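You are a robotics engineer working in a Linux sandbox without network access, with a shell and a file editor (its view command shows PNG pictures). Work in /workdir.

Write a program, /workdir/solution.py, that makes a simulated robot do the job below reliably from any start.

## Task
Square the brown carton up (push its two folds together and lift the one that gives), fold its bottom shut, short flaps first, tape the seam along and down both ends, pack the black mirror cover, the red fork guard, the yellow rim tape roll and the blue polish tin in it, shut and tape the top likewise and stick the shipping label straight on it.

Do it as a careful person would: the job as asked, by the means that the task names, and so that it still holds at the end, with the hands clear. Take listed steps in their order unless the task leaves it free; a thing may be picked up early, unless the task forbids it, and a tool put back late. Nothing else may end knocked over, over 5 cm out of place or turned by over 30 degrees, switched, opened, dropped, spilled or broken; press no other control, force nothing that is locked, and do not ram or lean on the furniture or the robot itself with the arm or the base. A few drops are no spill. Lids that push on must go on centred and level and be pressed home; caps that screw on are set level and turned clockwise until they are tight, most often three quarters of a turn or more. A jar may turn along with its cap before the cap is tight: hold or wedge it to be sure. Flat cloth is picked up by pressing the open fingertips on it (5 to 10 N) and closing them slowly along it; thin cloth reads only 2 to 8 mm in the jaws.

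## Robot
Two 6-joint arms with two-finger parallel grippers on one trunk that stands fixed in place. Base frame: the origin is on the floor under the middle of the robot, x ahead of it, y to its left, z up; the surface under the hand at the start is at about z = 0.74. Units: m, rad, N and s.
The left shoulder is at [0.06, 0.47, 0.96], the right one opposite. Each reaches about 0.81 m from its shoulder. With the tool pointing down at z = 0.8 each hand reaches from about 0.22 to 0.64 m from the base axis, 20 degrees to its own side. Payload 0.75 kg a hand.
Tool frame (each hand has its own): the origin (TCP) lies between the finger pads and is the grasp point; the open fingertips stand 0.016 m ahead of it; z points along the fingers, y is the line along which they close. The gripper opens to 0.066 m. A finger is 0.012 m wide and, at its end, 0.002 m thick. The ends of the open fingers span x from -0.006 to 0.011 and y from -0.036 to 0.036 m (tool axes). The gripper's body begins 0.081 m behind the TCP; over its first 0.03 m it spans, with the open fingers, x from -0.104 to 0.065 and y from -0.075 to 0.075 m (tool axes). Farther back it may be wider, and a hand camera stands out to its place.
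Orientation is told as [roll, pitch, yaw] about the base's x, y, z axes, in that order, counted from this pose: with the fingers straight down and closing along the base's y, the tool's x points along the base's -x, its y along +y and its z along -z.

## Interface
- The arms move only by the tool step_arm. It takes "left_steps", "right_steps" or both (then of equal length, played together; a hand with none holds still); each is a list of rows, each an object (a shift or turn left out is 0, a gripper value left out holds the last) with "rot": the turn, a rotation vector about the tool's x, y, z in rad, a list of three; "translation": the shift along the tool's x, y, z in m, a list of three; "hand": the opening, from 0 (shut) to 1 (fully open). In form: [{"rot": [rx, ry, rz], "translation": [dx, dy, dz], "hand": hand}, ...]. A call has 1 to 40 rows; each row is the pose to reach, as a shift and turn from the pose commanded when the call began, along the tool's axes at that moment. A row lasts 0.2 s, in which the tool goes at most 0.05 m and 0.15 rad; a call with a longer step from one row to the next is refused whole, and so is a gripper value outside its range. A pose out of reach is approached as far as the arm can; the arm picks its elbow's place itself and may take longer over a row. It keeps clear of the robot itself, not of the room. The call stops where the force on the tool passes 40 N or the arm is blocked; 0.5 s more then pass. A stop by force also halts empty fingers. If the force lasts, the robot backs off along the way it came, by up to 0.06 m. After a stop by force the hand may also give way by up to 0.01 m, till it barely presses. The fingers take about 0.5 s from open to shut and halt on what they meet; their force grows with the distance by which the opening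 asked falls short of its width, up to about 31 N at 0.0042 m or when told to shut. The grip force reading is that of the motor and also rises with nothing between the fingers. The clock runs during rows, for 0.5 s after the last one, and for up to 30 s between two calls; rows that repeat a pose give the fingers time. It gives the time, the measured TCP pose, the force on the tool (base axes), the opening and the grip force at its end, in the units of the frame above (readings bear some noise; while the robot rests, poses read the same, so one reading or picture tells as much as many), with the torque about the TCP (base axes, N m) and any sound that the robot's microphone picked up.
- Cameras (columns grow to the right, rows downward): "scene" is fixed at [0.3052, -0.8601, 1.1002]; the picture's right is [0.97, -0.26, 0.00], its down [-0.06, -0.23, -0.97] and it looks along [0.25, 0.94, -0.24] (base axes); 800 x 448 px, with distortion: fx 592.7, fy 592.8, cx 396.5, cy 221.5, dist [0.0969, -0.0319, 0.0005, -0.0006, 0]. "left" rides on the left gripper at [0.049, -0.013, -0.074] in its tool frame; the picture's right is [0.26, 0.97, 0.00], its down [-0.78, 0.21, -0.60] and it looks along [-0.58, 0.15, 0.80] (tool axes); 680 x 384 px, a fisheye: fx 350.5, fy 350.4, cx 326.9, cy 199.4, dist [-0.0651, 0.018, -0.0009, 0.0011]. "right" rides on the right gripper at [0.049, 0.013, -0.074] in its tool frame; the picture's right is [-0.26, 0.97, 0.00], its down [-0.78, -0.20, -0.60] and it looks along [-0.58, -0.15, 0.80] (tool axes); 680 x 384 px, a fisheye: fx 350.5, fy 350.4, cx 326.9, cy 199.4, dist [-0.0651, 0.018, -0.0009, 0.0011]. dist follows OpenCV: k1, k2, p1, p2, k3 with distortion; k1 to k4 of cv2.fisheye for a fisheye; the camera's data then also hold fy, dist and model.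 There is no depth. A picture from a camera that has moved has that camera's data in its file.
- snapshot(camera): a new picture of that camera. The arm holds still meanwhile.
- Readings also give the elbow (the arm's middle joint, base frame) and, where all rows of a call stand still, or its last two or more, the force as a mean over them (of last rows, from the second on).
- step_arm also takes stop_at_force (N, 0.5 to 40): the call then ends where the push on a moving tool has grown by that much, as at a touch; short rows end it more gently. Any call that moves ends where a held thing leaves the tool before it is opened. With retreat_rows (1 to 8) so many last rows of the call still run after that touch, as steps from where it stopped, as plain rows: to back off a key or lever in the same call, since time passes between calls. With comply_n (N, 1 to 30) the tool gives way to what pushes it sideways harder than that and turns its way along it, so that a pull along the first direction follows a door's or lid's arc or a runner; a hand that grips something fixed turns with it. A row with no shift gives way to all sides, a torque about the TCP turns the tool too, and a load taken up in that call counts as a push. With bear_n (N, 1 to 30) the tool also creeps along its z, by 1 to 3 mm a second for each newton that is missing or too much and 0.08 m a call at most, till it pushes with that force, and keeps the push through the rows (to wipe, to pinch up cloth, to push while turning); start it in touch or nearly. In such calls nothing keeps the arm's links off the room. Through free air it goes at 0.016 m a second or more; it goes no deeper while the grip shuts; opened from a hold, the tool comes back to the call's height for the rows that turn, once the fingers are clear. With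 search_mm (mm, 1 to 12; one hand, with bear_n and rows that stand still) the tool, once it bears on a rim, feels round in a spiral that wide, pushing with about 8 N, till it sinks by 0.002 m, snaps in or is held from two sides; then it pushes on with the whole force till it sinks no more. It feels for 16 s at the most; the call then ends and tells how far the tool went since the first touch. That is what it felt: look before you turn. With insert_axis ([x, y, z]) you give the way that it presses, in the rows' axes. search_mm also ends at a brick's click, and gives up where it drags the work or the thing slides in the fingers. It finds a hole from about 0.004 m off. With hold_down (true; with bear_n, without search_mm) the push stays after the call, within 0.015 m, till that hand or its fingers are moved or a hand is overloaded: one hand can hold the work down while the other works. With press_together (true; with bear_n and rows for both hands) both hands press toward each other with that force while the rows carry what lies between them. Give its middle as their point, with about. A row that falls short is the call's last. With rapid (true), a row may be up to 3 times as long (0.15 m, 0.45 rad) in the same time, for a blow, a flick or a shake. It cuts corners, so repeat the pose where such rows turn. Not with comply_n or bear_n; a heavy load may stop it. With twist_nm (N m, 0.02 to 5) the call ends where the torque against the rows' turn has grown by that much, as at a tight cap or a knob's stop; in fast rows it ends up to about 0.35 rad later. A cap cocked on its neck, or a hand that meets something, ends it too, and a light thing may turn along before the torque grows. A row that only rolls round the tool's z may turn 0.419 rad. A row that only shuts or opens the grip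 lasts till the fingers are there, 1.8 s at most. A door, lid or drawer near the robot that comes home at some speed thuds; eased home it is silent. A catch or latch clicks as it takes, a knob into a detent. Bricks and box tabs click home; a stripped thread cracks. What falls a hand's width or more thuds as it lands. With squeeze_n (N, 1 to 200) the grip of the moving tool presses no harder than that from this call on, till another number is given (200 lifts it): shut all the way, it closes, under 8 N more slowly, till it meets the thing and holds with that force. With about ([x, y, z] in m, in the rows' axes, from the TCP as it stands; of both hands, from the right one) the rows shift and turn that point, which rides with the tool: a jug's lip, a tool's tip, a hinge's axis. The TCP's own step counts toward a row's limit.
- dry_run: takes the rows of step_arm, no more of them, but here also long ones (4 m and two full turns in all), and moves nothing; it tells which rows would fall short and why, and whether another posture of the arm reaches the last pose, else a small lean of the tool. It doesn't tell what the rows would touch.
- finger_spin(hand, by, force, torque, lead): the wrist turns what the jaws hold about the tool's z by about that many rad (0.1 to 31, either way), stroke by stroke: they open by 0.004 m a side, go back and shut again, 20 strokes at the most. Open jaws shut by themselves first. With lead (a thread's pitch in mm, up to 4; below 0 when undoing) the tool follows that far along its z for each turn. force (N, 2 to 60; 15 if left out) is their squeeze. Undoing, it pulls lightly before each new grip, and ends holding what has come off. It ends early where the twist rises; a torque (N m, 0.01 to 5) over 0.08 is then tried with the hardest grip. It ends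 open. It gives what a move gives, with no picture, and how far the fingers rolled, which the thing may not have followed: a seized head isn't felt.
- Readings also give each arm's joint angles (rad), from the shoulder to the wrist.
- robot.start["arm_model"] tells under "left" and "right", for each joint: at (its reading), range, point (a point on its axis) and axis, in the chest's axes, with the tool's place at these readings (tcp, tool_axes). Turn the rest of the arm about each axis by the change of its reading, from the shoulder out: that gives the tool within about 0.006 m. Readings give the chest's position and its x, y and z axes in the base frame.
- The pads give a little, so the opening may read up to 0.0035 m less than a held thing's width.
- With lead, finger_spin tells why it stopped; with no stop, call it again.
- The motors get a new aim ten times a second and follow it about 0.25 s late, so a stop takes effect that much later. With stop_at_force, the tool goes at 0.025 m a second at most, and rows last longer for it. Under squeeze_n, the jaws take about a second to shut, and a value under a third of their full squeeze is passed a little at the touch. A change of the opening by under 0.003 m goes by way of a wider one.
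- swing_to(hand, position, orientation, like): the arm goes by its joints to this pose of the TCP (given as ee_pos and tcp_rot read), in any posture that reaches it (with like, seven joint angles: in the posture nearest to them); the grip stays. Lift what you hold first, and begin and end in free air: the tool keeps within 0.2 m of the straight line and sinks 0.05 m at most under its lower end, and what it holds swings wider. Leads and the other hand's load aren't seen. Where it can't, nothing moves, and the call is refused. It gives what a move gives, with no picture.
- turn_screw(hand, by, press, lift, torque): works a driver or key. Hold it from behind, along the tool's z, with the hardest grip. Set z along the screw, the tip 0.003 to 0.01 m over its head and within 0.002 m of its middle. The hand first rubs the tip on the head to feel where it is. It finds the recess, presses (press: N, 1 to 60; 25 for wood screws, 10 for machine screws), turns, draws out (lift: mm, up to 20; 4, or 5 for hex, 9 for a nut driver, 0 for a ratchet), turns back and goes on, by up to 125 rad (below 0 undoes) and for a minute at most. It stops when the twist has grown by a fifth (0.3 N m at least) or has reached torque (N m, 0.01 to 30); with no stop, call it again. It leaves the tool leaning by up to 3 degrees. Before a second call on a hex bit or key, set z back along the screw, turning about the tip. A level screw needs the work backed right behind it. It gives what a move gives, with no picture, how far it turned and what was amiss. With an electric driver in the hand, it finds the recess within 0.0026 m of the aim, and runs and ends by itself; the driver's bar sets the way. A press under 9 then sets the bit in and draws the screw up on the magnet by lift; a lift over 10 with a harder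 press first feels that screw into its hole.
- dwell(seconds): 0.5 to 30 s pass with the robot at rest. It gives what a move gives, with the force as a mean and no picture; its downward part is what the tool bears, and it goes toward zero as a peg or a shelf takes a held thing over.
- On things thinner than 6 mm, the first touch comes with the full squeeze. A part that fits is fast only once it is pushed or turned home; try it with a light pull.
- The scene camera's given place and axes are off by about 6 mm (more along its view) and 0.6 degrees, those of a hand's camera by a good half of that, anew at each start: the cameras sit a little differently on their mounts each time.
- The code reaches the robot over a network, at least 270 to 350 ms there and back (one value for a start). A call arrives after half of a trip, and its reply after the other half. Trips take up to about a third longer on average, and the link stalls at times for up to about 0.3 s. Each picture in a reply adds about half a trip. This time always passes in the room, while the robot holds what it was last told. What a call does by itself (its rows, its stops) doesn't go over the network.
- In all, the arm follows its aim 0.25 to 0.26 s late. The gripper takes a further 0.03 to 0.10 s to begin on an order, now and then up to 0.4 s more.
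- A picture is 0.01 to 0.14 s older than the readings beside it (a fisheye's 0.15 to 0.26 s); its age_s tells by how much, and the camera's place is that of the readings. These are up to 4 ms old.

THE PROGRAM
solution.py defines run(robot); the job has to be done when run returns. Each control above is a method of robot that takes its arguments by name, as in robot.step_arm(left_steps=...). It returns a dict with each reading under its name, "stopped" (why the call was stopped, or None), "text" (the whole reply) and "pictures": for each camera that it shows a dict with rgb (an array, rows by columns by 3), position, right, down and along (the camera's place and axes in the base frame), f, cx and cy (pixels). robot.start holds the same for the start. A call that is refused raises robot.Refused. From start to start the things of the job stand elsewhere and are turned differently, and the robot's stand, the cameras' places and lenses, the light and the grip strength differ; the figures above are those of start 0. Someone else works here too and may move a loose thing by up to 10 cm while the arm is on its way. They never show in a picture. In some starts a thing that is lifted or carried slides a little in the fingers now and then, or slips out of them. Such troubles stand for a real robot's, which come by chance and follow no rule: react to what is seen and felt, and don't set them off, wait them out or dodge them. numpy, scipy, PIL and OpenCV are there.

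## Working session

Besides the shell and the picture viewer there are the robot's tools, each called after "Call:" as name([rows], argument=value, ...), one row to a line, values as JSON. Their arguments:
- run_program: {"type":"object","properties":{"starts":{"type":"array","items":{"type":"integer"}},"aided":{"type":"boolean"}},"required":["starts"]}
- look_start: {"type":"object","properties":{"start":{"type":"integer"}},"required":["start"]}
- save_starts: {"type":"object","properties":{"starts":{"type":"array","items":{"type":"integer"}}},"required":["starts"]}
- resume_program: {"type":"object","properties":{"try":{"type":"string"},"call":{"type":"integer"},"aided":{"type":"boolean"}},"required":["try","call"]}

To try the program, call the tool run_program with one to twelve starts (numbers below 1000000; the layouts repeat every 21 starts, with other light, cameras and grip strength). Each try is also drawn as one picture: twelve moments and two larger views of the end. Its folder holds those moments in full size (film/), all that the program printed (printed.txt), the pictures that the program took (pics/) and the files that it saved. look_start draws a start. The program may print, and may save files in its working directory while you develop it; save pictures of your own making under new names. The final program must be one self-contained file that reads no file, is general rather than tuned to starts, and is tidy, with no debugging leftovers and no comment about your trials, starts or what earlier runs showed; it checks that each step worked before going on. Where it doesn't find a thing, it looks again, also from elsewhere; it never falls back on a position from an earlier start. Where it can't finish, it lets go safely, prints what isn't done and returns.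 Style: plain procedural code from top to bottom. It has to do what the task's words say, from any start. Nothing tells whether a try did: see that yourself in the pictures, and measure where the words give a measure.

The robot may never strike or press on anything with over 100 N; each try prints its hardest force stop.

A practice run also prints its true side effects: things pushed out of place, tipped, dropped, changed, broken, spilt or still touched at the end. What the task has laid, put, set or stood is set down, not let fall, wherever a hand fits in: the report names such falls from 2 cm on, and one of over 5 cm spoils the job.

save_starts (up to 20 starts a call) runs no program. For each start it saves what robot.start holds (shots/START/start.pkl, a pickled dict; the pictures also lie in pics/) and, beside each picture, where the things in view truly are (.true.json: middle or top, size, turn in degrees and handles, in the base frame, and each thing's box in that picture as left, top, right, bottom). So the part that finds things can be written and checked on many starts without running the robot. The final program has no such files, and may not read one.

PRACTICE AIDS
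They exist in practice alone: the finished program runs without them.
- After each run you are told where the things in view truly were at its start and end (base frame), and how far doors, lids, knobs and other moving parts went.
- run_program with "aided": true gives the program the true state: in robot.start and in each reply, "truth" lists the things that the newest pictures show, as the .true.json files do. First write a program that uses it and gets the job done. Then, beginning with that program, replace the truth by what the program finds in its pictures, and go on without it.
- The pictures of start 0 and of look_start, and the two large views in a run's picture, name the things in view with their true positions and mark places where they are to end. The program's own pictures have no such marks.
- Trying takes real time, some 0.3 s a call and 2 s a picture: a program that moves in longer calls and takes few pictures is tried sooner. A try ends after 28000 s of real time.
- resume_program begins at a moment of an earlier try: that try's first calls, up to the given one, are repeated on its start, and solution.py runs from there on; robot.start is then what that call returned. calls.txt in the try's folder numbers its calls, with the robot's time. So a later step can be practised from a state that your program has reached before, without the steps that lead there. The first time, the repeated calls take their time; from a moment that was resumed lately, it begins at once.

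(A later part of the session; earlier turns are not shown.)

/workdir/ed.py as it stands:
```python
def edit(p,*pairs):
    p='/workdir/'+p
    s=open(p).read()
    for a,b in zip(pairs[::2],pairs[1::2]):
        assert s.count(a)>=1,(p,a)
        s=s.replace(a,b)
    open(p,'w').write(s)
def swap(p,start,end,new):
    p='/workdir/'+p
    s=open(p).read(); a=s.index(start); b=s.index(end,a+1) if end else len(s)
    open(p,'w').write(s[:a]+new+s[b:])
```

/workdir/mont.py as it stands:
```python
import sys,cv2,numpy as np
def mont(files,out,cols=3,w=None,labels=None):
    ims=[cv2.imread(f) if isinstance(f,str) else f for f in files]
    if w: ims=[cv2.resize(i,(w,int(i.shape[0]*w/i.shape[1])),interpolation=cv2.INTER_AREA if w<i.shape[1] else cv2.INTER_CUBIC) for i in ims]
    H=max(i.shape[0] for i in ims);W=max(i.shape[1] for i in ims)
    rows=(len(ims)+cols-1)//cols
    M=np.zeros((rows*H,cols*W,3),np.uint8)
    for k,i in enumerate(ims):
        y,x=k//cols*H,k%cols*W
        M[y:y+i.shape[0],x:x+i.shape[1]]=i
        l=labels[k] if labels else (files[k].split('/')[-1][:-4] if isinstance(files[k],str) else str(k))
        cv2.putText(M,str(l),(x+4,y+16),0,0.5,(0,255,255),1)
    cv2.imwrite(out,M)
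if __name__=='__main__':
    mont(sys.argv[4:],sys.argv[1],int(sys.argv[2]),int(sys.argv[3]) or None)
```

Call:
run_program(starts=[0,11,1,5,16,9], aided=true)

```text
start 0: the program ran to its end; ended at 206 s after 118 calls; force stops 0; side effects: none; picture: runs/056_start0/film.png
truly, at the start (base frame, m): brown carton middle [0.426, 0.128, 0.742], turned -71.0 degrees; black mirror cover middle [0.632, 0.313, 0.755], turned -8.0 degrees; brown carton inside top [0.384, 0.114, 0.818], turned -71.0 degrees; red fork guard middle [0.435, 0.402, 0.753], turned 23.0 degrees; yellow rim tape roll middle [0.58, 0.471, 0.75], turned -164.0 degrees; blue polish tin middle [0.699, 0.405, 0.754], turned 161.0 degrees; shipping label middle [0.725, -0.276, 0.815], turned -78.0 degrees; brown carton back bottom flap middle [0.391, -0.042, 0.751], turned to 0.0 degrees (shut 90.0, open 0.0); brown carton front bottom flap middle [0.342, 0.099, 0.742], turned to 0.0 degrees (shut 90.0, open 0.0); brown carton right bottom flap middle [0.405, -0.07, 0.744], turned to -0.0 degrees (shut 90.0, open 0.0); brown carton left bottom flap middle [0.336, 0.129, 0.748], turned to 0.0 degrees (shut 90.0, open 0.0); brown carton back wall middle [0.475, -0.013, 0.751], turned to 178.0 degrees (shut 90.0, open 0.0); brown carton right wall middle [0.485, -0.042, 0.744], turned to 2.0 degrees (shut 90.0, open 0.0); brown carton left wall middle [0.416, 0.157, 0.748], turned to 2.0 degrees (shut 90.0, open 0.0); brown carton back top flap middle [0.559, 0.015, 0.751], turned to 0.0 degrees (shut 90.0, open 0.0); brown carton right top flap middle [0.565, -0.014, 0.744], turned to -0.0 degrees (shut 90.0, open 0.0)
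truly, at the end (base frame, m): brown carton middle [0.431, 0.144, 0.742], turned -71.0 degrees; black mirror cover middle [0.632, 0.313, 0.755], turned -8.0 degrees; brown carton inside top [0.389, 0.129, 0.818], turned -71.0 degrees; red fork guard middle [0.435, 0.402, 0.753], turned 23.0 degrees; yellow rim tape roll middle [0.58, 0.471, 0.75], turned -164.0 degrees; blue polish tin middle [0.699, 0.405, 0.754], turned 161.0 degrees; shipping label middle [0.725, -0.276, 0.815], turned -78.0 degrees; brown carton back bottom flap middle [0.396, -0.027, 0.751], turned to 0.1 degrees (shut 90.0, open 0.0); brown carton right bottom flap middle [0.409, -0.054, 0.744], turned to 0.0 degrees (shut 90.0, open 0.0); brown carton left wall middle [0.421, 0.172, 0.748], turned to 2.0 degrees (shut 90.0, open 0.0); brown carton left bottom flap middle [0.341, 0.144, 0.748], turned to 0.1 degrees (shut 90.0, open 0.0); brown carton left top flap middle [0.502, 0.2, 0.748], turned to -0.1 degrees (shut 90.0, open 0.0); brown carton front bottom flap middle [0.347, 0.115, 0.742], turned to 0.1 degrees (shut 90.0, open 0.0); brown carton right wall middle [0.49, -0.027, 0.744], turned to 2.0 degrees (shut 90.0, open 0.0); brown carton back wall middle [0.48, 0.002, 0.751], turned to 178.0 degrees (shut 90.0, open 0.0); brown carton front top flap middle [0.515, 0.172, 0.742], turned to 0.5 degrees (shut 90.0, open 0.0)
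truly, parts that move: brown carton back bottom flap turns from 90 (shut) to 0 (open) degrees: 0 at the start, 0 to 0.1 on the way, 0.1 at the end; brown carton front bottom flap turns from 90 (shut) to 0 (open) degrees: 0 at the start, 0 to 0.1 on the way, 0.1 at the end; brown carton right bottom flap turns from 90 (shut) to 0 (open) degrees: -0 at the start, -0 to 0.1 on the way, 0 at the end; brown carton left bottom flap turns from 90 (shut) to 0 (open) degrees: 0 at the start, 0 to 0.1 on the way, 0.1 at the end; brown carton back wall turns from 90 (shut) to 0 (open) degrees: 178 at the start, 174.8 to 178 on the way, 178 at the end; brown carton right wall turns from 90 (shut) to 0 (open) degrees: 2 at the start, 2 to 5.2 on the way, 2 at the end; brown carton left wall turns from 90 (shut) to 0 (open) degrees: 2 at the start, 2 to 5.2 on the way, 2 at the end; brown carton back top flap turns from 90 (shut) to 0 (open) degrees: 0 at the start, 0 to 0.1 on the way, 0.1 at the end
the carton does not open

start 11: the program ran to its end; ended at 194 s after 113 calls; force stops 0; side effects: none; picture: runs/056_start11/film.png
truly, at the start (base frame, m): brown carton middle [0.299, 0.18, 0.742], turned -89.0 degrees; black mirror cover middle [0.553, 0.352, 0.755], turned 3.0 degrees; brown carton inside top [0.254, 0.179, 0.818], turned -89.0 degrees; red fork guard middle [0.315, 0.454, 0.753], turned 25.0 degrees; yellow rim tape roll middle [0.622, 0.435, 0.75], turned -134.0 degrees; blue polish tin middle [0.534, 0.205, 0.754], turned -145.0 degrees; shipping label middle [0.588, -0.155, 0.815], turned -86.0 degrees; brown carton back wall middle [0.301, 0.03, 0.751], turned to 178.0 degrees (shut 90.0, open 0.0); brown carton back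 bottom flap middle [0.212, 0.029, 0.751], turned to 0.0 degrees (shut 90.0, open 0.0); brown carton back top flap middle [0.39, 0.031, 0.751], turned to 0.0 degrees (shut 90.0, open 0.0); brown carton front bottom flap middle [0.21, 0.179, 0.742], turned to 0.0 degrees (shut 90.0, open 0.0); brown carton left wall middle [0.299, 0.21, 0.748], turned to 2.0 degrees (shut 90.0, open 0.0); brown carton front top flap middle [0.388, 0.181, 0.742], turned to 0.0 degrees (shut 90.0, open 0.0); brown carton left bottom flap middle [0.214, 0.209, 0.748], turned to 0.0 degrees (shut 90.0, open 0.0); brown carton left top flap middle [0.384, 0.211, 0.748], turned to 0.0 degrees (shut 90.0, open 0.0); red tape gun middle [0.376, -0.252, 0.769], turned 6.0 degrees
truly, at the end (base frame, m): brown carton middle [0.304, 0.121, 0.742], turned -91.0 degrees; black mirror cover middle [0.553, 0.352, 0.755], turned 3.0 degrees; brown carton inside top [0.26, 0.122, 0.818], turned -91.0 degrees; red fork guard middle [0.315, 0.454, 0.753], turned 25.0 degrees; yellow rim tape roll middle [0.622, 0.435, 0.75], turned -134.0 degrees; blue polish tin middle [0.534, 0.205, 0.754], turned -145.0 degrees; shipping label middle [0.588, -0.155, 0.815], turned -86.0 degrees; brown carton right bottom flap middle [0.216, -0.058, 0.745], turned to 0.3 degrees (shut 90.0, open 0.0); brown carton left bottom flap middle [0.22, 0.152, 0.749], turned to -0.9 degrees (shut 90.0, open 0.0); brown carton back bottom flap middle [0.213, -0.028, 0.751], turned to 0.1 degrees (shut 90.0, open 0.0); brown carton back wall middle [0.302, -0.029, 0.751], turned to 178.0 degrees (shut 90.0, open 0.0); brown carton left wall middle [0.305, 0.151, 0.748], turned to 2.0 degrees (shut 90.0, open 0.0); brown carton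 front bottom flap middle [0.215, 0.122, 0.742], turned to 0.7 degrees (shut 90.0, open 0.0); red tape gun middle [0.376, -0.252, 0.769], turned 6.0 degrees; brown carton back top flap middle [0.391, -0.03, 0.751], turned to 0.2 degrees (shut 90.0, open 0.0); brown carton left top flap middle [0.39, 0.15, 0.748], turned to 0.1 degrees (shut 90.0, open 0.0)
truly, parts that move: brown carton back wall turns from 90 (shut) to 0 (open) degrees: 178 at the start, 178 to 178 on the way, 178 at the end; brown carton back bottom flap turns from 90 (shut) to 0 (open) degrees: 0 at the start, 0 to 0.1 on the way, 0.1 at the end; brown carton back top flap turns from 90 (shut) to 0 (open) degrees: 0 at the start, 0 to 0.2 on the way, 0.2 at the end; brown carton front bottom flap turns from 90 (shut) to 0 (open) degrees: 0 at the start, 0 to 0.8 on the way, 0.7 at the end; brown carton left wall turns from 90 (shut) to 0 (open) degrees: 2 at the start, 2 to 2 on the way, 2 at the end; brown carton front top flap turns from 90 (shut) to 0 (open) degrees: 0 at the start, 0 to 0.1 on the way, 0.1 at the end; brown carton left bottom flap turns from 90 (shut) to 0 (open) degrees: 0 at the start, -1 to 0 on the way, -0.9 at the end; brown carton left top flap turns from 90 (shut) to 0 (open) degrees: 0 at the start, 0 to 0.1 on the way, 0.1 at the end
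the carton does not open

start 1: the program ran to its end; ended at 139 s after 62 calls; force stops 0; side effects: none; picture: runs/056_start1/film.png
truly, at the start (base frame, m): black mirror cover middle [0.333, 0.345, 0.755], turned 83.0 degrees; brown carton inside top [0.409, 0.143, 0.818], turned -109.0 degrees; red fork guard middle [0.458, 0.377, 0.753], turned 172.0 degrees; yellow rim tape roll middle [0.692, 0.37, 0.75], turned -98.0 degrees; blue polish tin middle [0.594, 0.303, 0.754], turned 123.0 degrees; shipping label middle [0.673, -0.232, 0.815], turned -113.0 degrees; brown carton back bottom flap middle [0.319, 0.015, 0.751], turned to 0.0 degrees (shut 90.0, open 0.0); brown carton back wall middle [0.404, -0.013, 0.751], turned to 178.0 degrees (shut 90.0, open 0.0); brown carton right bottom flap middle [0.314, -0.015, 0.744], turned to -0.0 degrees (shut 90.0, open 0.0); brown carton right wall middle [0.394, -0.042, 0.744], turned to 2.0 degrees (shut 90.0, open 0.0); brown carton back top flap middle [0.488, -0.042, 0.751], turned to 0.0 degrees (shut 90.0, open 0.0); brown carton right top flap middle [0.475, -0.069, 0.744], turned to -0.0 degrees (shut 90.0, open 0.0); brown carton front bottom flap middle [0.367, 0.157, 0.742], turned to 0.0 degrees (shut 90.0, open 0.0); brown carton left bottom flap middle [0.38, 0.184, 0.748], turned to 0.0 degrees (shut 90.0, open 0.0); brown carton left wall middle [0.461, 0.157, 0.748], turned to 2.0 degrees (shut 90.0, open 0.0); brown carton front top flap middle [0.536, 0.1, 0.742], turned to 0.0 degrees (shut 90.0, open 0.0)
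truly, at the end (base frame, m): brown carton middle [0.298, 0.048, 0.866], turned -120.0 degrees; black mirror cover middle [0.333, 0.345, 0.755], turned 83.0 degrees; brown carton inside top [0.365, 0.01, 0.911], turned -120.0 degrees; red fork guard middle [0.458, 0.377, 0.753], turned 172.0 degrees; yellow rim tape roll middle [0.692, 0.37, 0.75], turned -98.0 degrees; blue polish tin middle [0.594, 0.303, 0.754], turned 123.0 degrees; shipping label middle [0.673, -0.232, 0.815], turned -113.0 degrees; brown carton right bottom flap middle [0.316, -0.073, 0.951], turned to 0.1 degrees (shut 90.0, open 0.0); brown carton front bottom flap middle [0.298, 0.048, 0.955], turned to -0.0 degrees (shut 90.0, open 0.0); brown carton left bottom flap middle [0.423, 0.112, 0.951], turned to 0.0 degrees (shut 90.0, open 0.0); brown carton right wall middle [0.316, -0.073, 0.866], turned to 98.2 degrees (shut 90.0, open 0.0); brown carton back bottom flap middle [0.441, -0.009, 0.955], turned to 0.0 degrees (shut 90.0, open 0.0); brown carton left wall middle [0.423, 0.112, 0.866], turned to 98.2 degrees (shut 90.0, open 0.0); brown carton back wall middle [0.441, -0.009, 0.866], turned to 81.8 degrees (shut 90.0, open 0.0); brown carton right top flap middle [0.316, -0.073, 0.782], turned to 0.0 degrees (shut 90.0, open 0.0); brown carton left top flap middle [0.423, 0.112, 0.782], turned to 0.0 degrees (shut 90.0, open 0.0)
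truly, parts that move: brown carton back bottom flap turns from 90 (shut) to 0 (open) degrees: 0 at the start, 0 to 0 on the way, 0 at the end; brown carton back wall turns from 90 (shut) to 0 (open) degrees: 178 at the start, 45 to 178 on the way, 81.8 at the end; brown carton right bottom flap turns from 90 (shut) to 0 (open) degrees: -0 at the start, -0 to 0.1 on the way, 0.1 at the end; brown carton right wall turns from 90 (shut) to 0 (open) degrees: 2 at the start, 2 to 135 on the way, 98.2 at the end; brown carton back top flap turns from 90 (shut) to 0 (open) degrees: 0 at the start, 0 to 0.7 on the way, 0.7 at the end; brown carton right top flap turns from 90 (shut) to 0 (open) degrees: -0 at the start, -0 to -0 on the way, 0 at the end; brown carton front bottom flap turns from 90 (shut) to 0 (open) degrees: 0 at the start, 0 to 0 on the way, -0 at the end; brown carton left bottom flap turns from 90 (shut) to 0 (open) degrees: 0 at the start, 0 to 0 on the way, 0 at the end

start 5: the program ran to its end; ended at 137 s after 62 calls; force stops 0; side effects: none; picture: runs/056_start5/film.png
truly, at the start (base frame, m): brown carton middle [0.314, 0.093, 0.742], turned -91.0 degrees; black mirror cover middle [0.288, 0.297, 0.755], turned -59.0 degrees; brown carton inside top [0.27, 0.094, 0.818], turned -91.0 degrees; red fork guard middle [0.497, 0.375, 0.753], turned 151.0 degrees; yellow rim tape roll middle [0.523, 0.058, 0.75], turned -84.0 degrees; blue polish tin middle [0.463, 0.49, 0.754], turned 11.0 degrees; shipping label middle [0.56, -0.274, 0.815], turned -100.0 degrees; brown carton left wall middle [0.315, 0.123, 0.748], turned to 2.0 degrees (shut 90.0, open 0.0); brown carton left top flap middle [0.4, 0.122, 0.748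], turned to 0.0 degrees (shut 90.0, open 0.0); brown carton back wall middle [0.312, -0.057, 0.751], turned to 178.0 degrees (shut 90.0, open 0.0); brown carton back bottom flap middle [0.223, -0.056, 0.751], turned to 0.0 degrees (shut 90.0, open 0.0); brown carton right wall middle [0.311, -0.087, 0.744], turned to 2.0 degrees (shut 90.0, open 0.0); brown carton right bottom flap middle [0.226, -0.086, 0.744], turned to -0.0 degrees (shut 90.0, open 0.0); brown carton left bottom flap middle [0.23, 0.124, 0.748], turned to 0.0 degrees (shut 90.0, open 0.0); brown carton back top flap middle [0.401, -0.058, 0.751], turned to 0.0 degrees (shut 90.0, open 0.0); brown carton front top flap middle [0.403, 0.091, 0.742], turned to 0.0 degrees (shut 90.0, open 0.0)
truly, at the end (base frame, m): brown carton middle [0.283, 0.047, 0.866], turned -119.0 degrees; black mirror cover middle [0.288, 0.297, 0.755], turned -59.0 degrees; brown carton inside top [0.35, 0.011, 0.911], turned -119.0 degrees; red fork guard middle [0.497, 0.375, 0.753], turned 151.0 degrees; yellow rim tape roll middle [0.523, 0.058, 0.75], turned -84.0 degrees; blue polish tin middle [0.463, 0.49, 0.754], turned 11.0 degrees; shipping label middle [0.56, -0.274, 0.815], turned -100.0 degrees; brown carton right bottom flap middle [0.304, -0.073, 0.951], turned to 0.6 degrees (shut 90.0, open 0.0); brown carton front bottom flap middle [0.284, 0.047, 0.955], turned to 1.3 degrees (shut 90.0, open 0.0); brown carton left bottom flap middle [0.406, 0.115, 0.951], turned to -0.0 degrees (shut 90.0, open 0.0); brown carton right wall middle [0.304, -0.073, 0.866], turned to 98.5 degrees (shut 90.0, open 0.0); brown carton back bottom flap middle [0.427, -0.006, 0.955], turned to 0.0 degrees (shut 90.0,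 open 0.0); brown carton left wall middle [0.406, 0.115, 0.866], turned to 98.5 degrees (shut 90.0, open 0.0); brown carton back wall middle [0.427, -0.006, 0.866], turned to 81.5 degrees (shut 90.0, open 0.0); brown carton right top flap middle [0.304, -0.073, 0.782], turned to -0.0 degrees (shut 90.0, open 0.0); brown carton left top flap middle [0.406, 0.115, 0.782], turned to 0.0 degrees (shut 90.0, open 0.0)
truly, parts that move: brown carton left wall turns from 90 (shut) to 0 (open) degrees: 2 at the start, 2 to 135 on the way, 98.5 at the end; brown carton left top flap turns from 90 (shut) to 0 (open) degrees: 0 at the start, 0 to 0 on the way, 0 at the end; brown carton back wall turns from 90 (shut) to 0 (open) degrees: 178 at the start, 45 to 178 on the way, 81.5 at the end; brown carton back bottom flap turns from 90 (shut) to 0 (open) degrees: 0 at the start, 0 to 0 on the way, 0 at the end; brown carton right wall turns from 90 (shut) to 0 (open) degrees: 2 at the start, 2 to 135 on the way, 98.5 at the end; brown carton right bottom flap turns from 90 (shut) to 0 (open) degrees: -0 at the start, -0 to 0.6 on the way, 0.6 at the end; brown carton left bottom flap turns from 90 (shut) to 0 (open) degrees: 0 at the start, 0 to 0 on the way, -0 at the end; brown carton back top flap turns from 90 (shut) to 0 (open) degrees: 0 at the start, 0 to 0 on the way, -0 at the end

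start 16: the program ran to its end; ended at 139 s after 62 calls; force stops 0; side effects: none; picture: runs/056_start16/film.png
truly, at the start (base frame, m): brown carton middle [0.353, 0.094, 0.742], turned -95.0 degrees; black mirror cover middle [0.299, 0.36, 0.755], turned -97.0 degrees; brown carton inside top [0.308, 0.098, 0.818], turned -95.0 degrees; red fork guard middle [0.464, 0.446, 0.753], turned -76.0 degrees; yellow rim tape roll middle [0.558, 0.063, 0.75], turned -164.0 degrees; blue polish tin middle [0.559, 0.338, 0.754], turned -55.0 degrees; shipping label middle [0.598, -0.277, 0.815], turned -96.0 degrees; brown carton back wall middle [0.339, -0.056, 0.751], turned to 178.0 degrees (shut 90.0, open 0.0); brown carton back top flap middle [0.427, -0.064, 0.751], turned to 0.0 degrees (shut 90.0, open 0.0); brown carton back bottom flap middle [0.25, -0.047, 0.751], turned to 0.0 degrees (shut 90.0, open 0.0); brown carton left wall middle [0.355, 0.124, 0.748], turned to 2.0 degrees (shut 90.0, open 0.0); brown carton front top flap middle [0.441, 0.086, 0.742], turned to 0.0 degrees (shut 90.0, open 0.0); brown carton front bottom flap middle [0.264, 0.102, 0.742], turned to 0.0 degrees (shut 90.0, open 0.0); brown carton left top flap middle [0.44, 0.116, 0.748], turned to 0.0 degrees (shut 90.0, open 0.0); brown carton left bottom flap middle [0.271, 0.132, 0.748], turned to 0.0 degrees (shut 90.0, open 0.0); red tape gun middle [0.409, -0.289, 0.769], turned 18.0 degrees
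truly, at the end (base frame, m): brown carton middle [0.281, 0.046, 0.866], turned -119.0 degrees; black mirror cover middle [0.299, 0.36, 0.755], turned -97.0 degrees; brown carton inside top [0.348, 0.008, 0.911], turned -119.0 degrees; red fork guard middle [0.464, 0.446, 0.753], turned -76.0 degrees; yellow rim tape roll middle [0.558, 0.063, 0.75], turned -164.0 degrees; blue polish tin middle [0.559, 0.338, 0.754], turned -55.0 degrees; shipping label middle [0.598, -0.277, 0.815], turned -96.0 degrees; brown carton right bottom flap middle [0.301, -0.074, 0.951], turned to 1.0 degrees (shut 90.0, open 0.0); brown carton front bottom flap middle [0.282, 0.046, 0.955], turned to 1.0 degrees (shut 90.0, open 0.0); brown carton left bottom flap middle [0.405, 0.112, 0.951], turned to -0.6 degrees (shut 90.0, open 0.0); brown carton right wall middle [0.301, -0.075, 0.866], turned to 98.7 degrees (shut 90.0, open 0.0); brown carton back bottom flap middle [0.425, -0.009, 0.955], turned to -0.1 degrees (shut 90.0, open 0.0); brown carton left wall middle [0.405, 0.112, 0.866], turned to 98.7 degrees (shut 90.0, open 0.0); brown carton back wall middle [0.425, -0.009, 0.866], turned to 81.3 degrees (shut 90.0, open 0.0); brown carton right top flap middle [0.301, -0.075, 0.782], turned to -0.0 degrees (shut 90.0, open 0.0); brown carton left top flap middle [0.405, 0.112, 0.782], turned to 0.0 degrees (shut 90.0, open 0.0)
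truly, parts that move: brown carton back wall turns from 90 (shut) to 0 (open) degrees: 178 at the start, 45 to 178 on the way, 81.3 at the end; brown carton back top flap turns from 90 (shut) to 0 (open) degrees: 0 at the start, 0 to 0.6 on the way, 0.6 at the end; brown carton back bottom flap turns from 90 (shut) to 0 (open) degrees: 0 at the start, -0.1 to 0 on the way, -0.1 at the end; brown carton left wall turns from 90 (shut) to 0 (open) degrees: 2 at the start, 2 to 135 on the way, 98.7 at the end; brown carton front top flap turns from 90 (shut) to 0 (open) degrees: 0 at the start, 0 to 0 on the way, 0 at the end; brown carton front bottom flap turns from 90 (shut) to 0 (open) degrees: 0 at the start, 0 to 2.7 on the way, 1 at the end; brown carton left top flap turns from 90 (shut) to 0 (open) degrees: 0 at the start, 0 to 0 on the way, 0 at the end; brown carton left bottom flap turns from 90 (shut) to 0 (open) degrees: 0 at the start, -0.6 to 0 on the way, -0.6 at the end

start 9: the program ran to its end; ended at 172 s after 87 calls; force stops 0; side effects: none; picture: runs/056_start9/film.png
truly, at the start (base frame, m): black mirror cover middle [0.297, 0.239, 0.755], turned 155.0 degrees; brown carton inside top [0.44, 0.128, 0.818], turned -102.0 degrees; red fork guard middle [0.406, 0.431, 0.753], turned -61.0 degrees; yellow rim tape roll middle [0.465, 0.293, 0.75], turned 30.0 degrees; blue polish tin middle [0.556, 0.283, 0.754], turned 104.0 degrees; shipping label middle [0.621, -0.235, 0.815], turned -85.0 degrees; brown carton left bottom flap middle [0.406, 0.165, 0.748], turned to 0.0 degrees (shut 90.0, open 0.0); brown carton back bottom flap middle [0.366, -0.01, 0.751], turned to 0.0 degrees (shut 90.0, open 0.0); brown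 carton front bottom flap middle [0.396, 0.137, 0.742], turned to 0.0 degrees (shut 90.0, open 0.0); brown carton left wall middle [0.489, 0.148, 0.748], turned to 2.0 degrees (shut 90.0, open 0.0); brown carton back wall middle [0.453, -0.028, 0.751], turned to 178.0 degrees (shut 90.0, open 0.0); brown carton left top flap middle [0.573, 0.13, 0.748], turned to 0.0 degrees (shut 90.0, open 0.0); brown carton back top flap middle [0.54, -0.047, 0.751], turned to 0.0 degrees (shut 90.0, open 0.0); red tape gun middle [0.382, -0.307, 0.769], turned 25.0 degrees; brown carton front top flap middle [0.57, 0.1, 0.742], turned to 0.0 degrees (shut 90.0, open 0.0)
truly, at the end (base frame, m): brown carton middle [0.308, 0.043, 0.742], turned -84.0 degrees; black mirror cover middle [0.297, 0.239, 0.755], turned 155.0 degrees; red fork guard middle [0.406, 0.431, 0.753], turned -61.0 degrees; yellow rim tape roll middle [0.465, 0.293, 0.75], turned 30.0 degrees; blue polish tin middle [0.556, 0.283, 0.754], turned 104.0 degrees; shipping label middle [0.621, -0.235, 0.815], turned -85.0 degrees; brown carton back top flap middle [0.398, 0.039, 0.895], turned to 0.2 degrees (shut 90.0, open 0.0); brown carton right top flap middle [0.405, -0.06, 0.818], turned to 1.2 degrees (shut 90.0, open 0.0); brown carton back wall middle [0.309, 0.029, 0.895], turned to 95.6 degrees (shut 90.0, open 0.0); brown carton right wall middle [0.32, -0.07, 0.818], turned to 84.4 degrees (shut 90.0, open 0.0); brown carton left top flap middle [0.381, 0.152, 0.819], turned to 0.0 degrees (shut 90.0, open 0.0); brown carton back bottom flap middle [0.221, 0.019, 0.895], turned to 0.1 degrees (shut 90.0, open 0.0); brown carton right bottom flap middle [0.236, -0.079, 0.818], turned to 0.8 degrees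 (shut 90.0, open 0.0); brown carton left wall middle [0.297, 0.142, 0.819], turned to 84.4 degrees (shut 90.0, open 0.0); brown carton front top flap middle [0.396, 0.053, 0.742], turned to 0.7 degrees (shut 90.0, open 0.0); red tape gun middle [0.382, -0.307, 0.769], turned 25.0 degrees
truly, parts that move: brown carton left bottom flap turns from 90 (shut) to 0 (open) degrees: 0 at the start, 0 to 0 on the way, 0 at the end; brown carton back bottom flap turns from 90 (shut) to 0 (open) degrees: 0 at the start, 0 to 0.1 on the way, 0.1 at the end; brown carton front bottom flap turns from 90 (shut) to 0 (open) degrees: 0 at the start, 0 to 1.2 on the way, 1.2 at the end; brown carton left wall turns from 90 (shut) to 0 (open) degrees: 2 at the start, 2 to 135 on the way, 84.4 at the end; brown carton back wall turns from 90 (shut) to 0 (open) degrees: 178 at the start, 45 to 178 on the way, 95.6 at the end; brown carton left top flap turns from 90 (shut) to 0 (open) degrees: 0 at the start, 0 to 0 on the way, 0 at the end; brown carton back top flap turns from 90 (shut) to 0 (open) degrees: 0 at the start, 0 to 0.2 on the way, 0.2 at the end; brown carton front top flap turns from 90 (shut) to 0 (open) degrees: 0 at the start, 0 to 3.6 on the way, 0.7 at the end
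the carton was lost while it was squared up
```

```bash
cd /workdir; for k in 0 11 1 5 16 9; do ./lg 170 056_start$k | grep -v "fit_shape\|fit_lying\|^{\|choose\|overbend" | sed "s/{'left': \[.*//; s/np.float64//g; s/ carton .*t[0-9]*,//"; done
```

```text
/workdir/runs/056_start0
    ~ #16 True L e[-2  0 -8] F[ 8 -8  1]
  < #35 fit_arms = [  0.451   0.061 109.758] 
  touch {'left': (-0.3), 'right': (-0.2)} 
  < #40 fit_arms = [  0.45    0.061 109.756] 
< #40 calibrate = [  0.45    0.061 109.756] | RW 2
> #40 t80 square_up
#41    fold_pose[(2.0), 0, 0.04, 0.015] L e[-1  0 -3] F[ 4 -1 -4] w50 R e[-2 -1 -7] F[ 6  5 -3] w50 | RW 2
        < #43 agreement = 0.877 
#44    fold_pose[(2.0), 0, 0, 0.015] L e[-4  1  1] F[-7  5 17] w49 R e[-2 -2 -2] F[-7 -2  2] w50 | RW 2
#45    fold_pose[(2.0), 6] L e[1 0 1] F[-2  8  1] w50 R e[ 1 -2  0] F[ -2 -12   1] w50 | RW 2
   !! #46 ['stopped in row 6 (right hand): the arm was blocked (hand on something outside); the commanded pose is now the measured one']
      ~ #46 False L e[0 0 0] F[2 0 0] R e[0 0 0] F[-2 -2  1]
#46    fold_pose[30, 8] L e[0 0 0] F[2 0 0] w50 R e[0 0 0] F[-2 -2  1] w50 | RW 5
  < #47 stand_up = False 
        < #54 agreement = 0.922 
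  < #54 find_lying = [  0.452   0.063 109.927   2.352] | RW 2
#57    fold_pose[(2.3524148341997937), 0, 0.04, 0.015] L e[ 0  1 -2] F[ 1 -1  2] w50 R e[ 2 -2 -1] F[1 1 1] w50 | RW 2
        < #59 agreement = 0.858 
#60    fold_pose[(2.3524148341997937), 0, 0, 0.015] L e[-2  2  0] F[-5  3 14] w49 R e[ 0 -2  0] F[-5 -2  2] w50 | RW 2
#61    fold_pose[(2.3524148341997937), 6] L e[1 2 2] F[-5 10  2] w50 R e[0 0 0] F[ -5 -13   1] w50 | RW 2
   !! #62 ['stopped in row 6 (right hand): the arm was blocked (hand on something outside); the commanded pose is now the measured one']
      ~ #62 False L e[0 0 0] F[1 0 0] R e[0 0 0] F[-2 -1  2]
#62    fold_pose[30, 8] L e[0 0 0] F[1 0 0] w50 R e[0 0 0] F[-2 -1  2] w50 | RW 5
  < #63 stand_up = False 
        < #70 agreement = 0.934 
  < #70 find_lying = [  0.452   0.066 110.098   2.47 ] | RW 2
#73    fold_pose[(2.470454886809681), 0, 0.04, 0.015] L e[-1  1 -1] F[ 0 -1  2] w50 R e[ 1 -1  0] F[1 0 2] w50 | RW 2
        < #75 agreement = 0.895 
#76    fold_pose[(2.470454886809681), 0, 0, 0.015] L e[-2  3  0] F[-5  6 14] w49 R e[ 2 -1  1] F[-1 -1  2] w50 | RW 2
#77    fold_pose[(2.470454886809681), 6] L e[0 3 1] F[-5 11  1] w50 R e[0 0 0] F[ -5 -12   2] w50 | RW 2
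   !! #78 ['stopped in row 6 (right hand): the arm was blocked (hand on something outside); the commanded pose is now the measured one']
      ~ #78 False L e[0 0 0] F[2 0 0] R e[0 0 0] F[2 1 1]
#78    fold_pose[30, 8] L e[0 0 0] F[2 0 0] w50 R e[0 0 0] F[2 1 1] w50 | RW 5
  < #79 stand_up = False 
        < #86 agreement = 0.929 
  < #86 find_lying = [  0.452   0.069 109.878   2.422] | RW 2
#89    fold_pose[(2.4218863141373026), 0, 0.04, 0.015] L e[-2  2 -3] F[-1  0  0] w50 R e[ 2 -2 -1] F[2 2 2] w50 | RW 2
        < #91 agreement = 0.852 
#92    fold_pose[(2.4218863141373026), 0, 0, 0.015] L e[-2  3  1] F[-6  7 16] w50 R e[ 1 -2 -1] F[-5 -2  2] w50 | RW 2
#93    fold_pose[(2.4218863141373026), 6] L e[1 2 2] F[-3 10  2] w50 R e[0 0 0] F[ -4 -13   1] w50 | RW 2
   !! #94 ['stopped in row 6 (right hand): the arm was blocked (hand on something outside); the commanded pose is now the measured one']
      ~ #94 False L e[0 0 0] F[ 1  0 -2] R e[0 0 0] F[2 0 2]
#94    fold_pose[30, 8] L e[0 0 0] F[ 1  0 -2] w50 R e[0 0 0] F[2 0 2] w50 | RW 5
  < #95 stand_up = False 
        < #102 agreement = 0.929 
  < #102 find_lying = [  0.451   0.071 109.968   2.426] | RW 2
#105    fold_pose[(2.4264959388754326), 0, 0.04, 0.015] L e[ 0  1 -1] F[0 0 2] w50 R e[ 2 -2  0] F[2 1 2] w50 | RW 2
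        < #107 agreement = 0.874 
#108    fold_pose[(2.4264959388754326), 0, 0, 0.015] L e[-2  3  1] F[-7  5 15] w49 R e[ 1 -2 -2] F[-4 -3  1] w50 | RW 2
#109    fold_pose[(2.4264959388754326), 6] L e[0 2 2] F[-5 10  2] w50 R e[ 0 -1 -1] F[ -2 -12   1] w50 | RW 2
   !! #110 ['stopped in row 6 (right hand): the arm was blocked (hand on something outside); the commanded pose is now the measured one']
      ~ #110 False L e[0 0 0] F[0 1 0] R e[0 0 0] F[2 1 2]
#110    fold_pose[30, 8] L e[0 0 0] F[0 1 0] w50 R e[0 0 0] F[2 1 2] w50 | RW 5
  < #111 stand_up = False 
        < #118 agreement = 0.937 
  < #118 find_lying = [  0.455   0.077 109.818   2.333] | RW 2
the carton does not open
/workdir/runs/056_start11
    ~ #29 True R e[ 0 -1 -9] F[ 3  6 -1]
  < #35 fit_arms = [ 0.302  0.105 90.838] 
  touch {'left': (-0.1), 'right': (0.3)} 
  < #40 fit_arms = [ 0.302  0.105 90.843] 
< #40 calibrate = [ 0.302  0.105 90.843] | RW 2
> #40 t76 square_up
#41    fold_pose[(2.0), 0, 0.04, 0.015] L e[0 3 0] F[ 3 -1 -3] w50 R e[ 1  1 -1] F[ 4  4 -3] w50 | RW 2
        < #43 agreement = 0.976 
#44    fold_pose[(2.0), 0, 0, 0.015] L e[-3  3  0] F[-6  8 19] w49 R e[-1 -2 -1] F[-2 -4  3] w50 | RW 2
#45    fold_pose[(2.0), 6] L e[-1  3  0] F[-4 14  7] w49 R e[0 3 2] F[ 2 -6 -1] w50 | RW 2
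      ~ #46 True L e[-4 -7  1] F[-1  0  2] R e[-11  12   0] F[ 0  0 -3]
#46    fold_pose[30, 8] L e[-4 -7  1] F[-1  0  2] w50 R e[-11  12   0] F[ 0  0 -3] w50 | LBF -1, RW 2
    < #46 give = 0.018 
  < #47 stand_up = False 
        < #53 agreement = 0.964 
  < #53 find_lying = [ 0.303  0.089 90.43   2.743] | LBF -1, RBF 0
#56    fold_pose[(2.742586032061177), 0, 0.04, 0.015] L e[-3  3 -2] F[ 1 -1  1] w50 R e[0 0 2] F[-1  1  1] w50 | LBF -1, RBF
        < #58 agreement = 0.975 
#59    fold_pose[(2.742586032061177), 0, 0, 0.015] L e[-3  4  0] F[-11  12  26] w48 R e[-1 -3 -1] F[-3 -3  2] w50 | LBF -1, 
      ~ #60 True L e[0 1 1] F[-2  9  3] R e[-2  8  5] F[ 0 -6  1]
#60    fold_pose[(2.742586032061177), 6] L e[0 1 1] F[-2  9  3] w50 R e[-2  8  5] F[ 0 -6  1] w50 | LBF -1, RW 2
      ~ #61 True L e[ -2 -11   4] F[0 0 5] R e[-9 11  0] F[ 1 -2 -3]
#61    fold_pose[30, 8] L e[ -2 -11   4] F[0 0 5] w50 R e[-9 11  0] F[ 1 -2 -3] w50 | LBF -1, RW 2
    < #61 give = 0.022 
  < #62 stand_up = False 
        < #68 agreement = 0.992 
  < #68 find_lying = [ 0.304  0.077 89.902  3.462] | LBF -1, RW 2
#71    fold_pose[(3.4618752815457303), 0, 0.04, 0.015] L e[-2  1 -2] F[ 1 -1  2] w50 R e[1 0 0] F[0 0 1] w50 | LBF -1, RW 
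        < #73 agreement = 0.961 
#74    fold_pose[(3.4618752815457303), 0, 0, 0.015] L e[-2  3  0] F[-6  6 16] w49 R e[ 0 -3 -2] F[-1 -1  3] w50 | LBF -1, 
      ~ #75 True L e[ 0 -2  2] F[-2  8  2] R e[-4  7  3] F[-1 -4  0]
#75    fold_pose[(3.4618752815457303), 6] L e[ 0 -2  2] F[-2  8  2] w50 R e[-4  7  3] F[-1 -4  0] w50 | RW 2
      ~ #76 True L e[ -2 -10   4] F[ 0 -1  3] R e[-7 12  3] F[ 0  0 -3]
#76    fold_pose[30, 8] L e[ -2 -10   4] F[ 0 -1  3] w50 R e[-7 12  3] F[ 0  0 -3] w50 | RW 2
    < #76 give = 0.021 
  < #77 stand_up = False 
        < #83 agreement = 0.995 
  < #83 find_lying = [ 0.304  0.067 89.873  3.165] | RBF 0
#86    fold_pose[(3.164589153471882), 0, 0.04, 0.015] L e[-1  2  1] F[0 0 1] w50 R e[ 1 -1 -1] F[0 2 2] w50 | RBF 0
        < #88 agreement = 0.947 
#89    fold_pose[(3.164589153471882), 0, 0, 0.015] L e[-2  2  0] F[-4  5 16] w49 R e[-1 -3 -1] F[-2 -2  4] w50 | RW 2
#90    fold_pose[(3.164589153471882), 6] L e[-1 -1  2] F[-2  8  4] w50 R e[-1  6  3] F[-1 -5  0] w50 | RW 2
      ~ #91 True L e[ -3 -10   4] F[0 1 4] R e[-7 11  1] F[ 0 -1 -3]
#91    fold_pose[30, 8] L e[ -3 -10   4] F[0 1 4] w50 R e[-7 11  1] F[ 0 -1 -3] w50 | RW 2
    < #91 give = 0.021 
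  < #92 stand_up = False 
        < #98 agreement = 0.995 
  < #98 find_lying = [ 0.304  0.056 89.944  3.148] | RBF 0
#101    fold_pose[(3.147912935967494), 0, 0.04, 0.015] L e[1 1 0] F[ 1 -1  2] w50 R e[ 0 -1  2] F[1 0 2] w50 | RBF 0
        < #103 agreement = 0.913 
#104    fold_pose[(3.147912935967494), 0, 0, 0.015] L e[-2  4  0] F[-7  7 17] w49 R e[-1 -3 -1] F[-2 -1  2] w50 | RW 2
#105    fold_pose[(3.147912935967494), 6] L e[ 1 -3  2] F[-2  8  5] w50 R e[-2  5  3] F[-1 -8  2] w50 | RW 2
      ~ #106 True L e[ -2 -10   5] F[0 0 5] R e[-5 10  1] F[ 1 -1 -4]
#106    fold_pose[30, 8] L e[ -2 -10   5] F[0 0 5] w50 R e[-5 10  1] F[ 1 -1 -4] w50 | RW 2
    < #106 give = 0.020 
  < #107 stand_up = False 
        < #113 agreement = 0.990 
  < #113 find_lying = [ 0.304  0.047 89.792  2.846] | RBF 0
the carton does not open
/workdir/runs/056_start16
  < #35 fit_arms = [ 0.349  0.021 85.992] 
  touch {'left': (0.5), 'right': (-0.4)} 
  < #40 fit_arms = [ 0.349  0.02  86.004] 
< #40 calibrate = [ 0.349  0.02  86.004] | RW 2
> #40 t79 square_up
#41    fold_pose[(2.0), 0, 0.04, 0.015] L e[ 1  1 -2] F[ 4 -2 -3] w50 R e[-1  2 -3] F[ 4  2 -2] w50 | RW 2
        < #43 agreement = 0.857 
#44    fold_pose[(2.0), 0, 0, 0.015] L e[-1  1  0] F[-2  5 16] w51 R e[-3  2  0] F[-2 -1  4] w50 | RW 2
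#45    fold_pose[(2.0), 6] L e[1 2 0] F[ 0 11  2] w50 R e[0 2 1] F[-1 -8 -2] w50 | RW 2
      ~ #46 True L e[ 3  5 -2] F[ 1 12  2] R e[ 3 -8 -5] F[ -2 -16  -2]
#46    fold_pose[30, 8] L e[ 3  5 -2] F[ 1 12  2] w50 R e[ 3 -8 -5] F[ -2 -16  -2] w50 | RW 2
    < #46 give = -0.012 
      ~ #48 True L e[-2 -3 -1] F[2 1 2] R e[-6  7 -1] F[ 1 -2  2]
  < #49 stand_up = True 
      < #62 agreement = 0.852 
  < #62 find_standing = box([0.358 0.021] a241.7 sk8.7 fl[-1  0  0  0]) | FBF 1, RBF 1, RW 98
< #62 square_up = box([0.358 0.021] a241.7 sk8.7 fl[-1  0  0  0]) 
/workdir/runs/056_start5
  < #35 fit_arms = [ 0.316  0.018 89.302] 
  touch {'left': (-0.4), 'right': (-0.8)} 
  < #40 fit_arms = [ 0.315  0.017 89.225] 
< #40 calibrate = [ 0.315  0.017 89.225] | RW 2
> #40 t77 square_up
#41    fold_pose[(2.0), 0, 0.04, 0.015] L e[ 0  1 -1] F[ 3 -1 -5] w50 R e[ 0  0 -2] F[ 3  3 -3] w50 | RW 2
        < #43 agreement = 0.927 
#44    fold_pose[(2.0), 0, 0, 0.015] L e[-4  2  1] F[-7  6 14] w49 R e[-2 -2 -2] F[-2 -3  3] w50 | RW 2
#45    fold_pose[(2.0), 6] L e[-1  1  1] F[-1 11  1] w50 R e[0 2 1] F[-2 -8  1] w50 | RW 2
#46    fold_pose[30, 8] L e[2 0 0] F[1 8 0] w50 R e[ 0  0 -1] F[-1 -9 -2] w50 | FBF 1, RW 30
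    < #46 give = -0.001 
      ~ #48 True L e[-2 -4 -1] F[-1  3  2] R e[-5  6 -2] F[ 1 -2  1]
      ~ #49 True L e[-1 -4  0] F[-4  3  3] R e[-6  6  1] F[-3 -2  3]
  < #49 stand_up = True 
      < #62 agreement = 0.962 
  < #62 find_standing = box([0.357 0.023] a241.4 sk8.9 fl[-1  0  0  0]) | FBF 1, RW 98
< #62 square_up = box([0.357 0.023] a241.4 sk8.9 fl[-1  0  0  0]) 
/workdir/runs/056_start16
  < #35 fit_arms = [ 0.349  0.021 85.992] 
  touch {'left': (0.5), 'right': (-0.4)} 
  < #40 fit_arms = [ 0.349  0.02  86.004] 
< #40 calibrate = [ 0.349  0.02  86.004] | RW 2
> #40 t79 square_up
#41    fold_pose[(2.0), 0, 0.04, 0.015] L e[ 1  1 -2] F[ 4 -2 -3] w50 R e[-1  2 -3] F[ 4  2 -2] w50 | RW 2
        < #43 agreement = 0.857 
#44    fold_pose[(2.0), 0, 0, 0.015] L e[-1  1  0] F[-2  5 16] w51 R e[-3  2  0] F[-2 -1  4] w50 | RW 2
#45    fold_pose[(2.0), 6] L e[1 2 0] F[ 0 11  2] w50 R e[0 2 1] F[-1 -8 -2] w50 | RW 2
      ~ #46 True L e[ 3  5 -2] F[ 1 12  2] R e[ 3 -8 -5] F[ -2 -16  -2]
#46    fold_pose[30, 8] L e[ 3  5 -2] F[ 1 12  2] w50 R e[ 3 -8 -5] F[ -2 -16  -2] w50 | RW 2
    < #46 give = -0.012 
      ~ #48 True L e[-2 -3 -1] F[2 1 2] R e[-6  7 -1] F[ 1 -2  2]
  < #49 stand_up = True 
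      < #62 agreement = 0.852 
  < #62 find_standing = box([0.358 0.021] a241.7 sk8.7 fl[-1  0  0  0]) | FBF 1, RBF 1, RW 98
< #62 square_up = box([0.358 0.021] a241.7 sk8.7 fl[-1  0  0  0]) 
/workdir/runs/056_start9
  < #35 fit_arms = [ 0.471  0.044 78.412] 
  touch {'left': (-0.0), 'right': (-0.5)} 
  < #40 fit_arms = [ 0.47   0.044 78.408] 
< #40 calibrate = [ 0.47   0.044 78.408] | RW 2
> #40 t76 square_up
#41    fold_pose[(2.0), 0, 0.04, 0.015] L e[-3  0 -6] F[ 5 -2 -3] w50 R e[ 0  0 -3] F[ 5  3 -3] w50 | RW 2
        < #43 agreement = 0.855 
#44    fold_pose[(2.0), 0, 0, 0.015] L e[-3  0  0] F[-3  2 10] w50 R e[-2 -2 -3] F[-4 -2  2] w50 | RW 2
#45    fold_pose[(2.0), 6] L e[-2  1  1] F[-3  9  6] w50 R e[ 0 -1  0] F[ -5 -10   0] w50 | RW 2
#46    fold_pose[30, 8] L e[2 3 0] F[ 0 10  0] w50 R e[ 1 -2 -4] F[ -2 -11  -1] w50 | FBF 1, RW 29
    < #46 give = -0.004 
  < #49 stand_up = True 
      ~ #50 True L e[4 5 2] F[-4 12  5] R e[ 2 -6 -7] F[ -6 -14   0]
   !! #52 ['heard: thud']
      < #62 agreement = 0.118 
      < #62 agreement = 0.119 
      < #67 agreement = 0.122 
      < #67 agreement = 0.150 
      < #72 agreement = 0.203 
      < #72 agreement = 0.482 
  < #72 find_standing = None | RTF 1, RW 84
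        < #77 agreement = 0.188 
        < #77 agreement = 0.227 
        < #77 agreement = 0.235 
        < #82 agreement = 0.246 
        < #82 agreement = 0.262 
        < #82 agreement = 0.433 
        < #87 agreement = 0.444 
        < #87 agreement = 0.464 
        < #87 agreement = 0.399 
  < #87 find_lying = None | RTF 1, RW 84
the carton was lost while it was squared up
```

```bash
cd /workdir
ls runs/056_start9/film; sed -n 45,53p runs/056_start9/calls.txt; python3 - <<'EOF'
import cv2,glob,numpy as np
from mont import mont
fm=sorted(glob.glob('runs/056_start9/film/*'))[4:8]
mont([cv2.imread(x)[:, 100:700] for x in fm],'tmp/m1.png',2,None,[x.split('/')[-1] for x in fm])
EOF
grep choose runs/056_start9/log.txt; grep -A3 "^#4[456]" runs/056_start1/log.txt | cut -c1-130 | head -8
```

```text
00_0s.png
01_12s.png
02_27s.png
03_41s.png
04_55s.png
05_69s.png
06_81s.png
07_98s.png
08_126s.png
09_141s.png
10_159s.png
11_172s.png
45 85.3 s step_arm
46 88.6 s step_arm
47 90.9 s step_arm
48 97.8 s step_arm
49 99.6 s step_arm
50 101.7 s step_arm
51 117.5 s dwell
52 120.8 s step_arm
53 122.0 s step_arm
< #40 choose_places = ([ 0.36  0.02 90.  ], [  0.362  -0.02  158.   ]) 
#44    fold_pose[np.float64(2.0), 0, 0, 0.015] L e[-2  1  1] F[-2  4  9] w49 R e[-2 -2 -2] F[-3 -3  3] w50 | BBF 0, BW 178, carton
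#45    fold_pose[np.float64(2.0), 6] L e[-1  2  1] F[-1 10  9] w50 R e[0 1 2] F[ -5 -10   1] w50 | BBF 0, BW 178, carton [0.454, 0
#46    fold_pose[30, 8] L e[1 1 0] F[-1 10  1] w50 R e[ 1 -1 -2] F[ -3 -11   0] w50 | BBF 0, BW 149, carton [0.452, 0.118, 0.743] 
    < #46 give = -0.001 
      ~ #48 True L e[-2 -3 -2] F[1 2 1] R e[-7  6 -3] F[ 1 -1  2]
      ~ #49 True L e[-2 -3  0] F[-3  3  4] R e[-6  6 -1] F[-6 -3  3]
```

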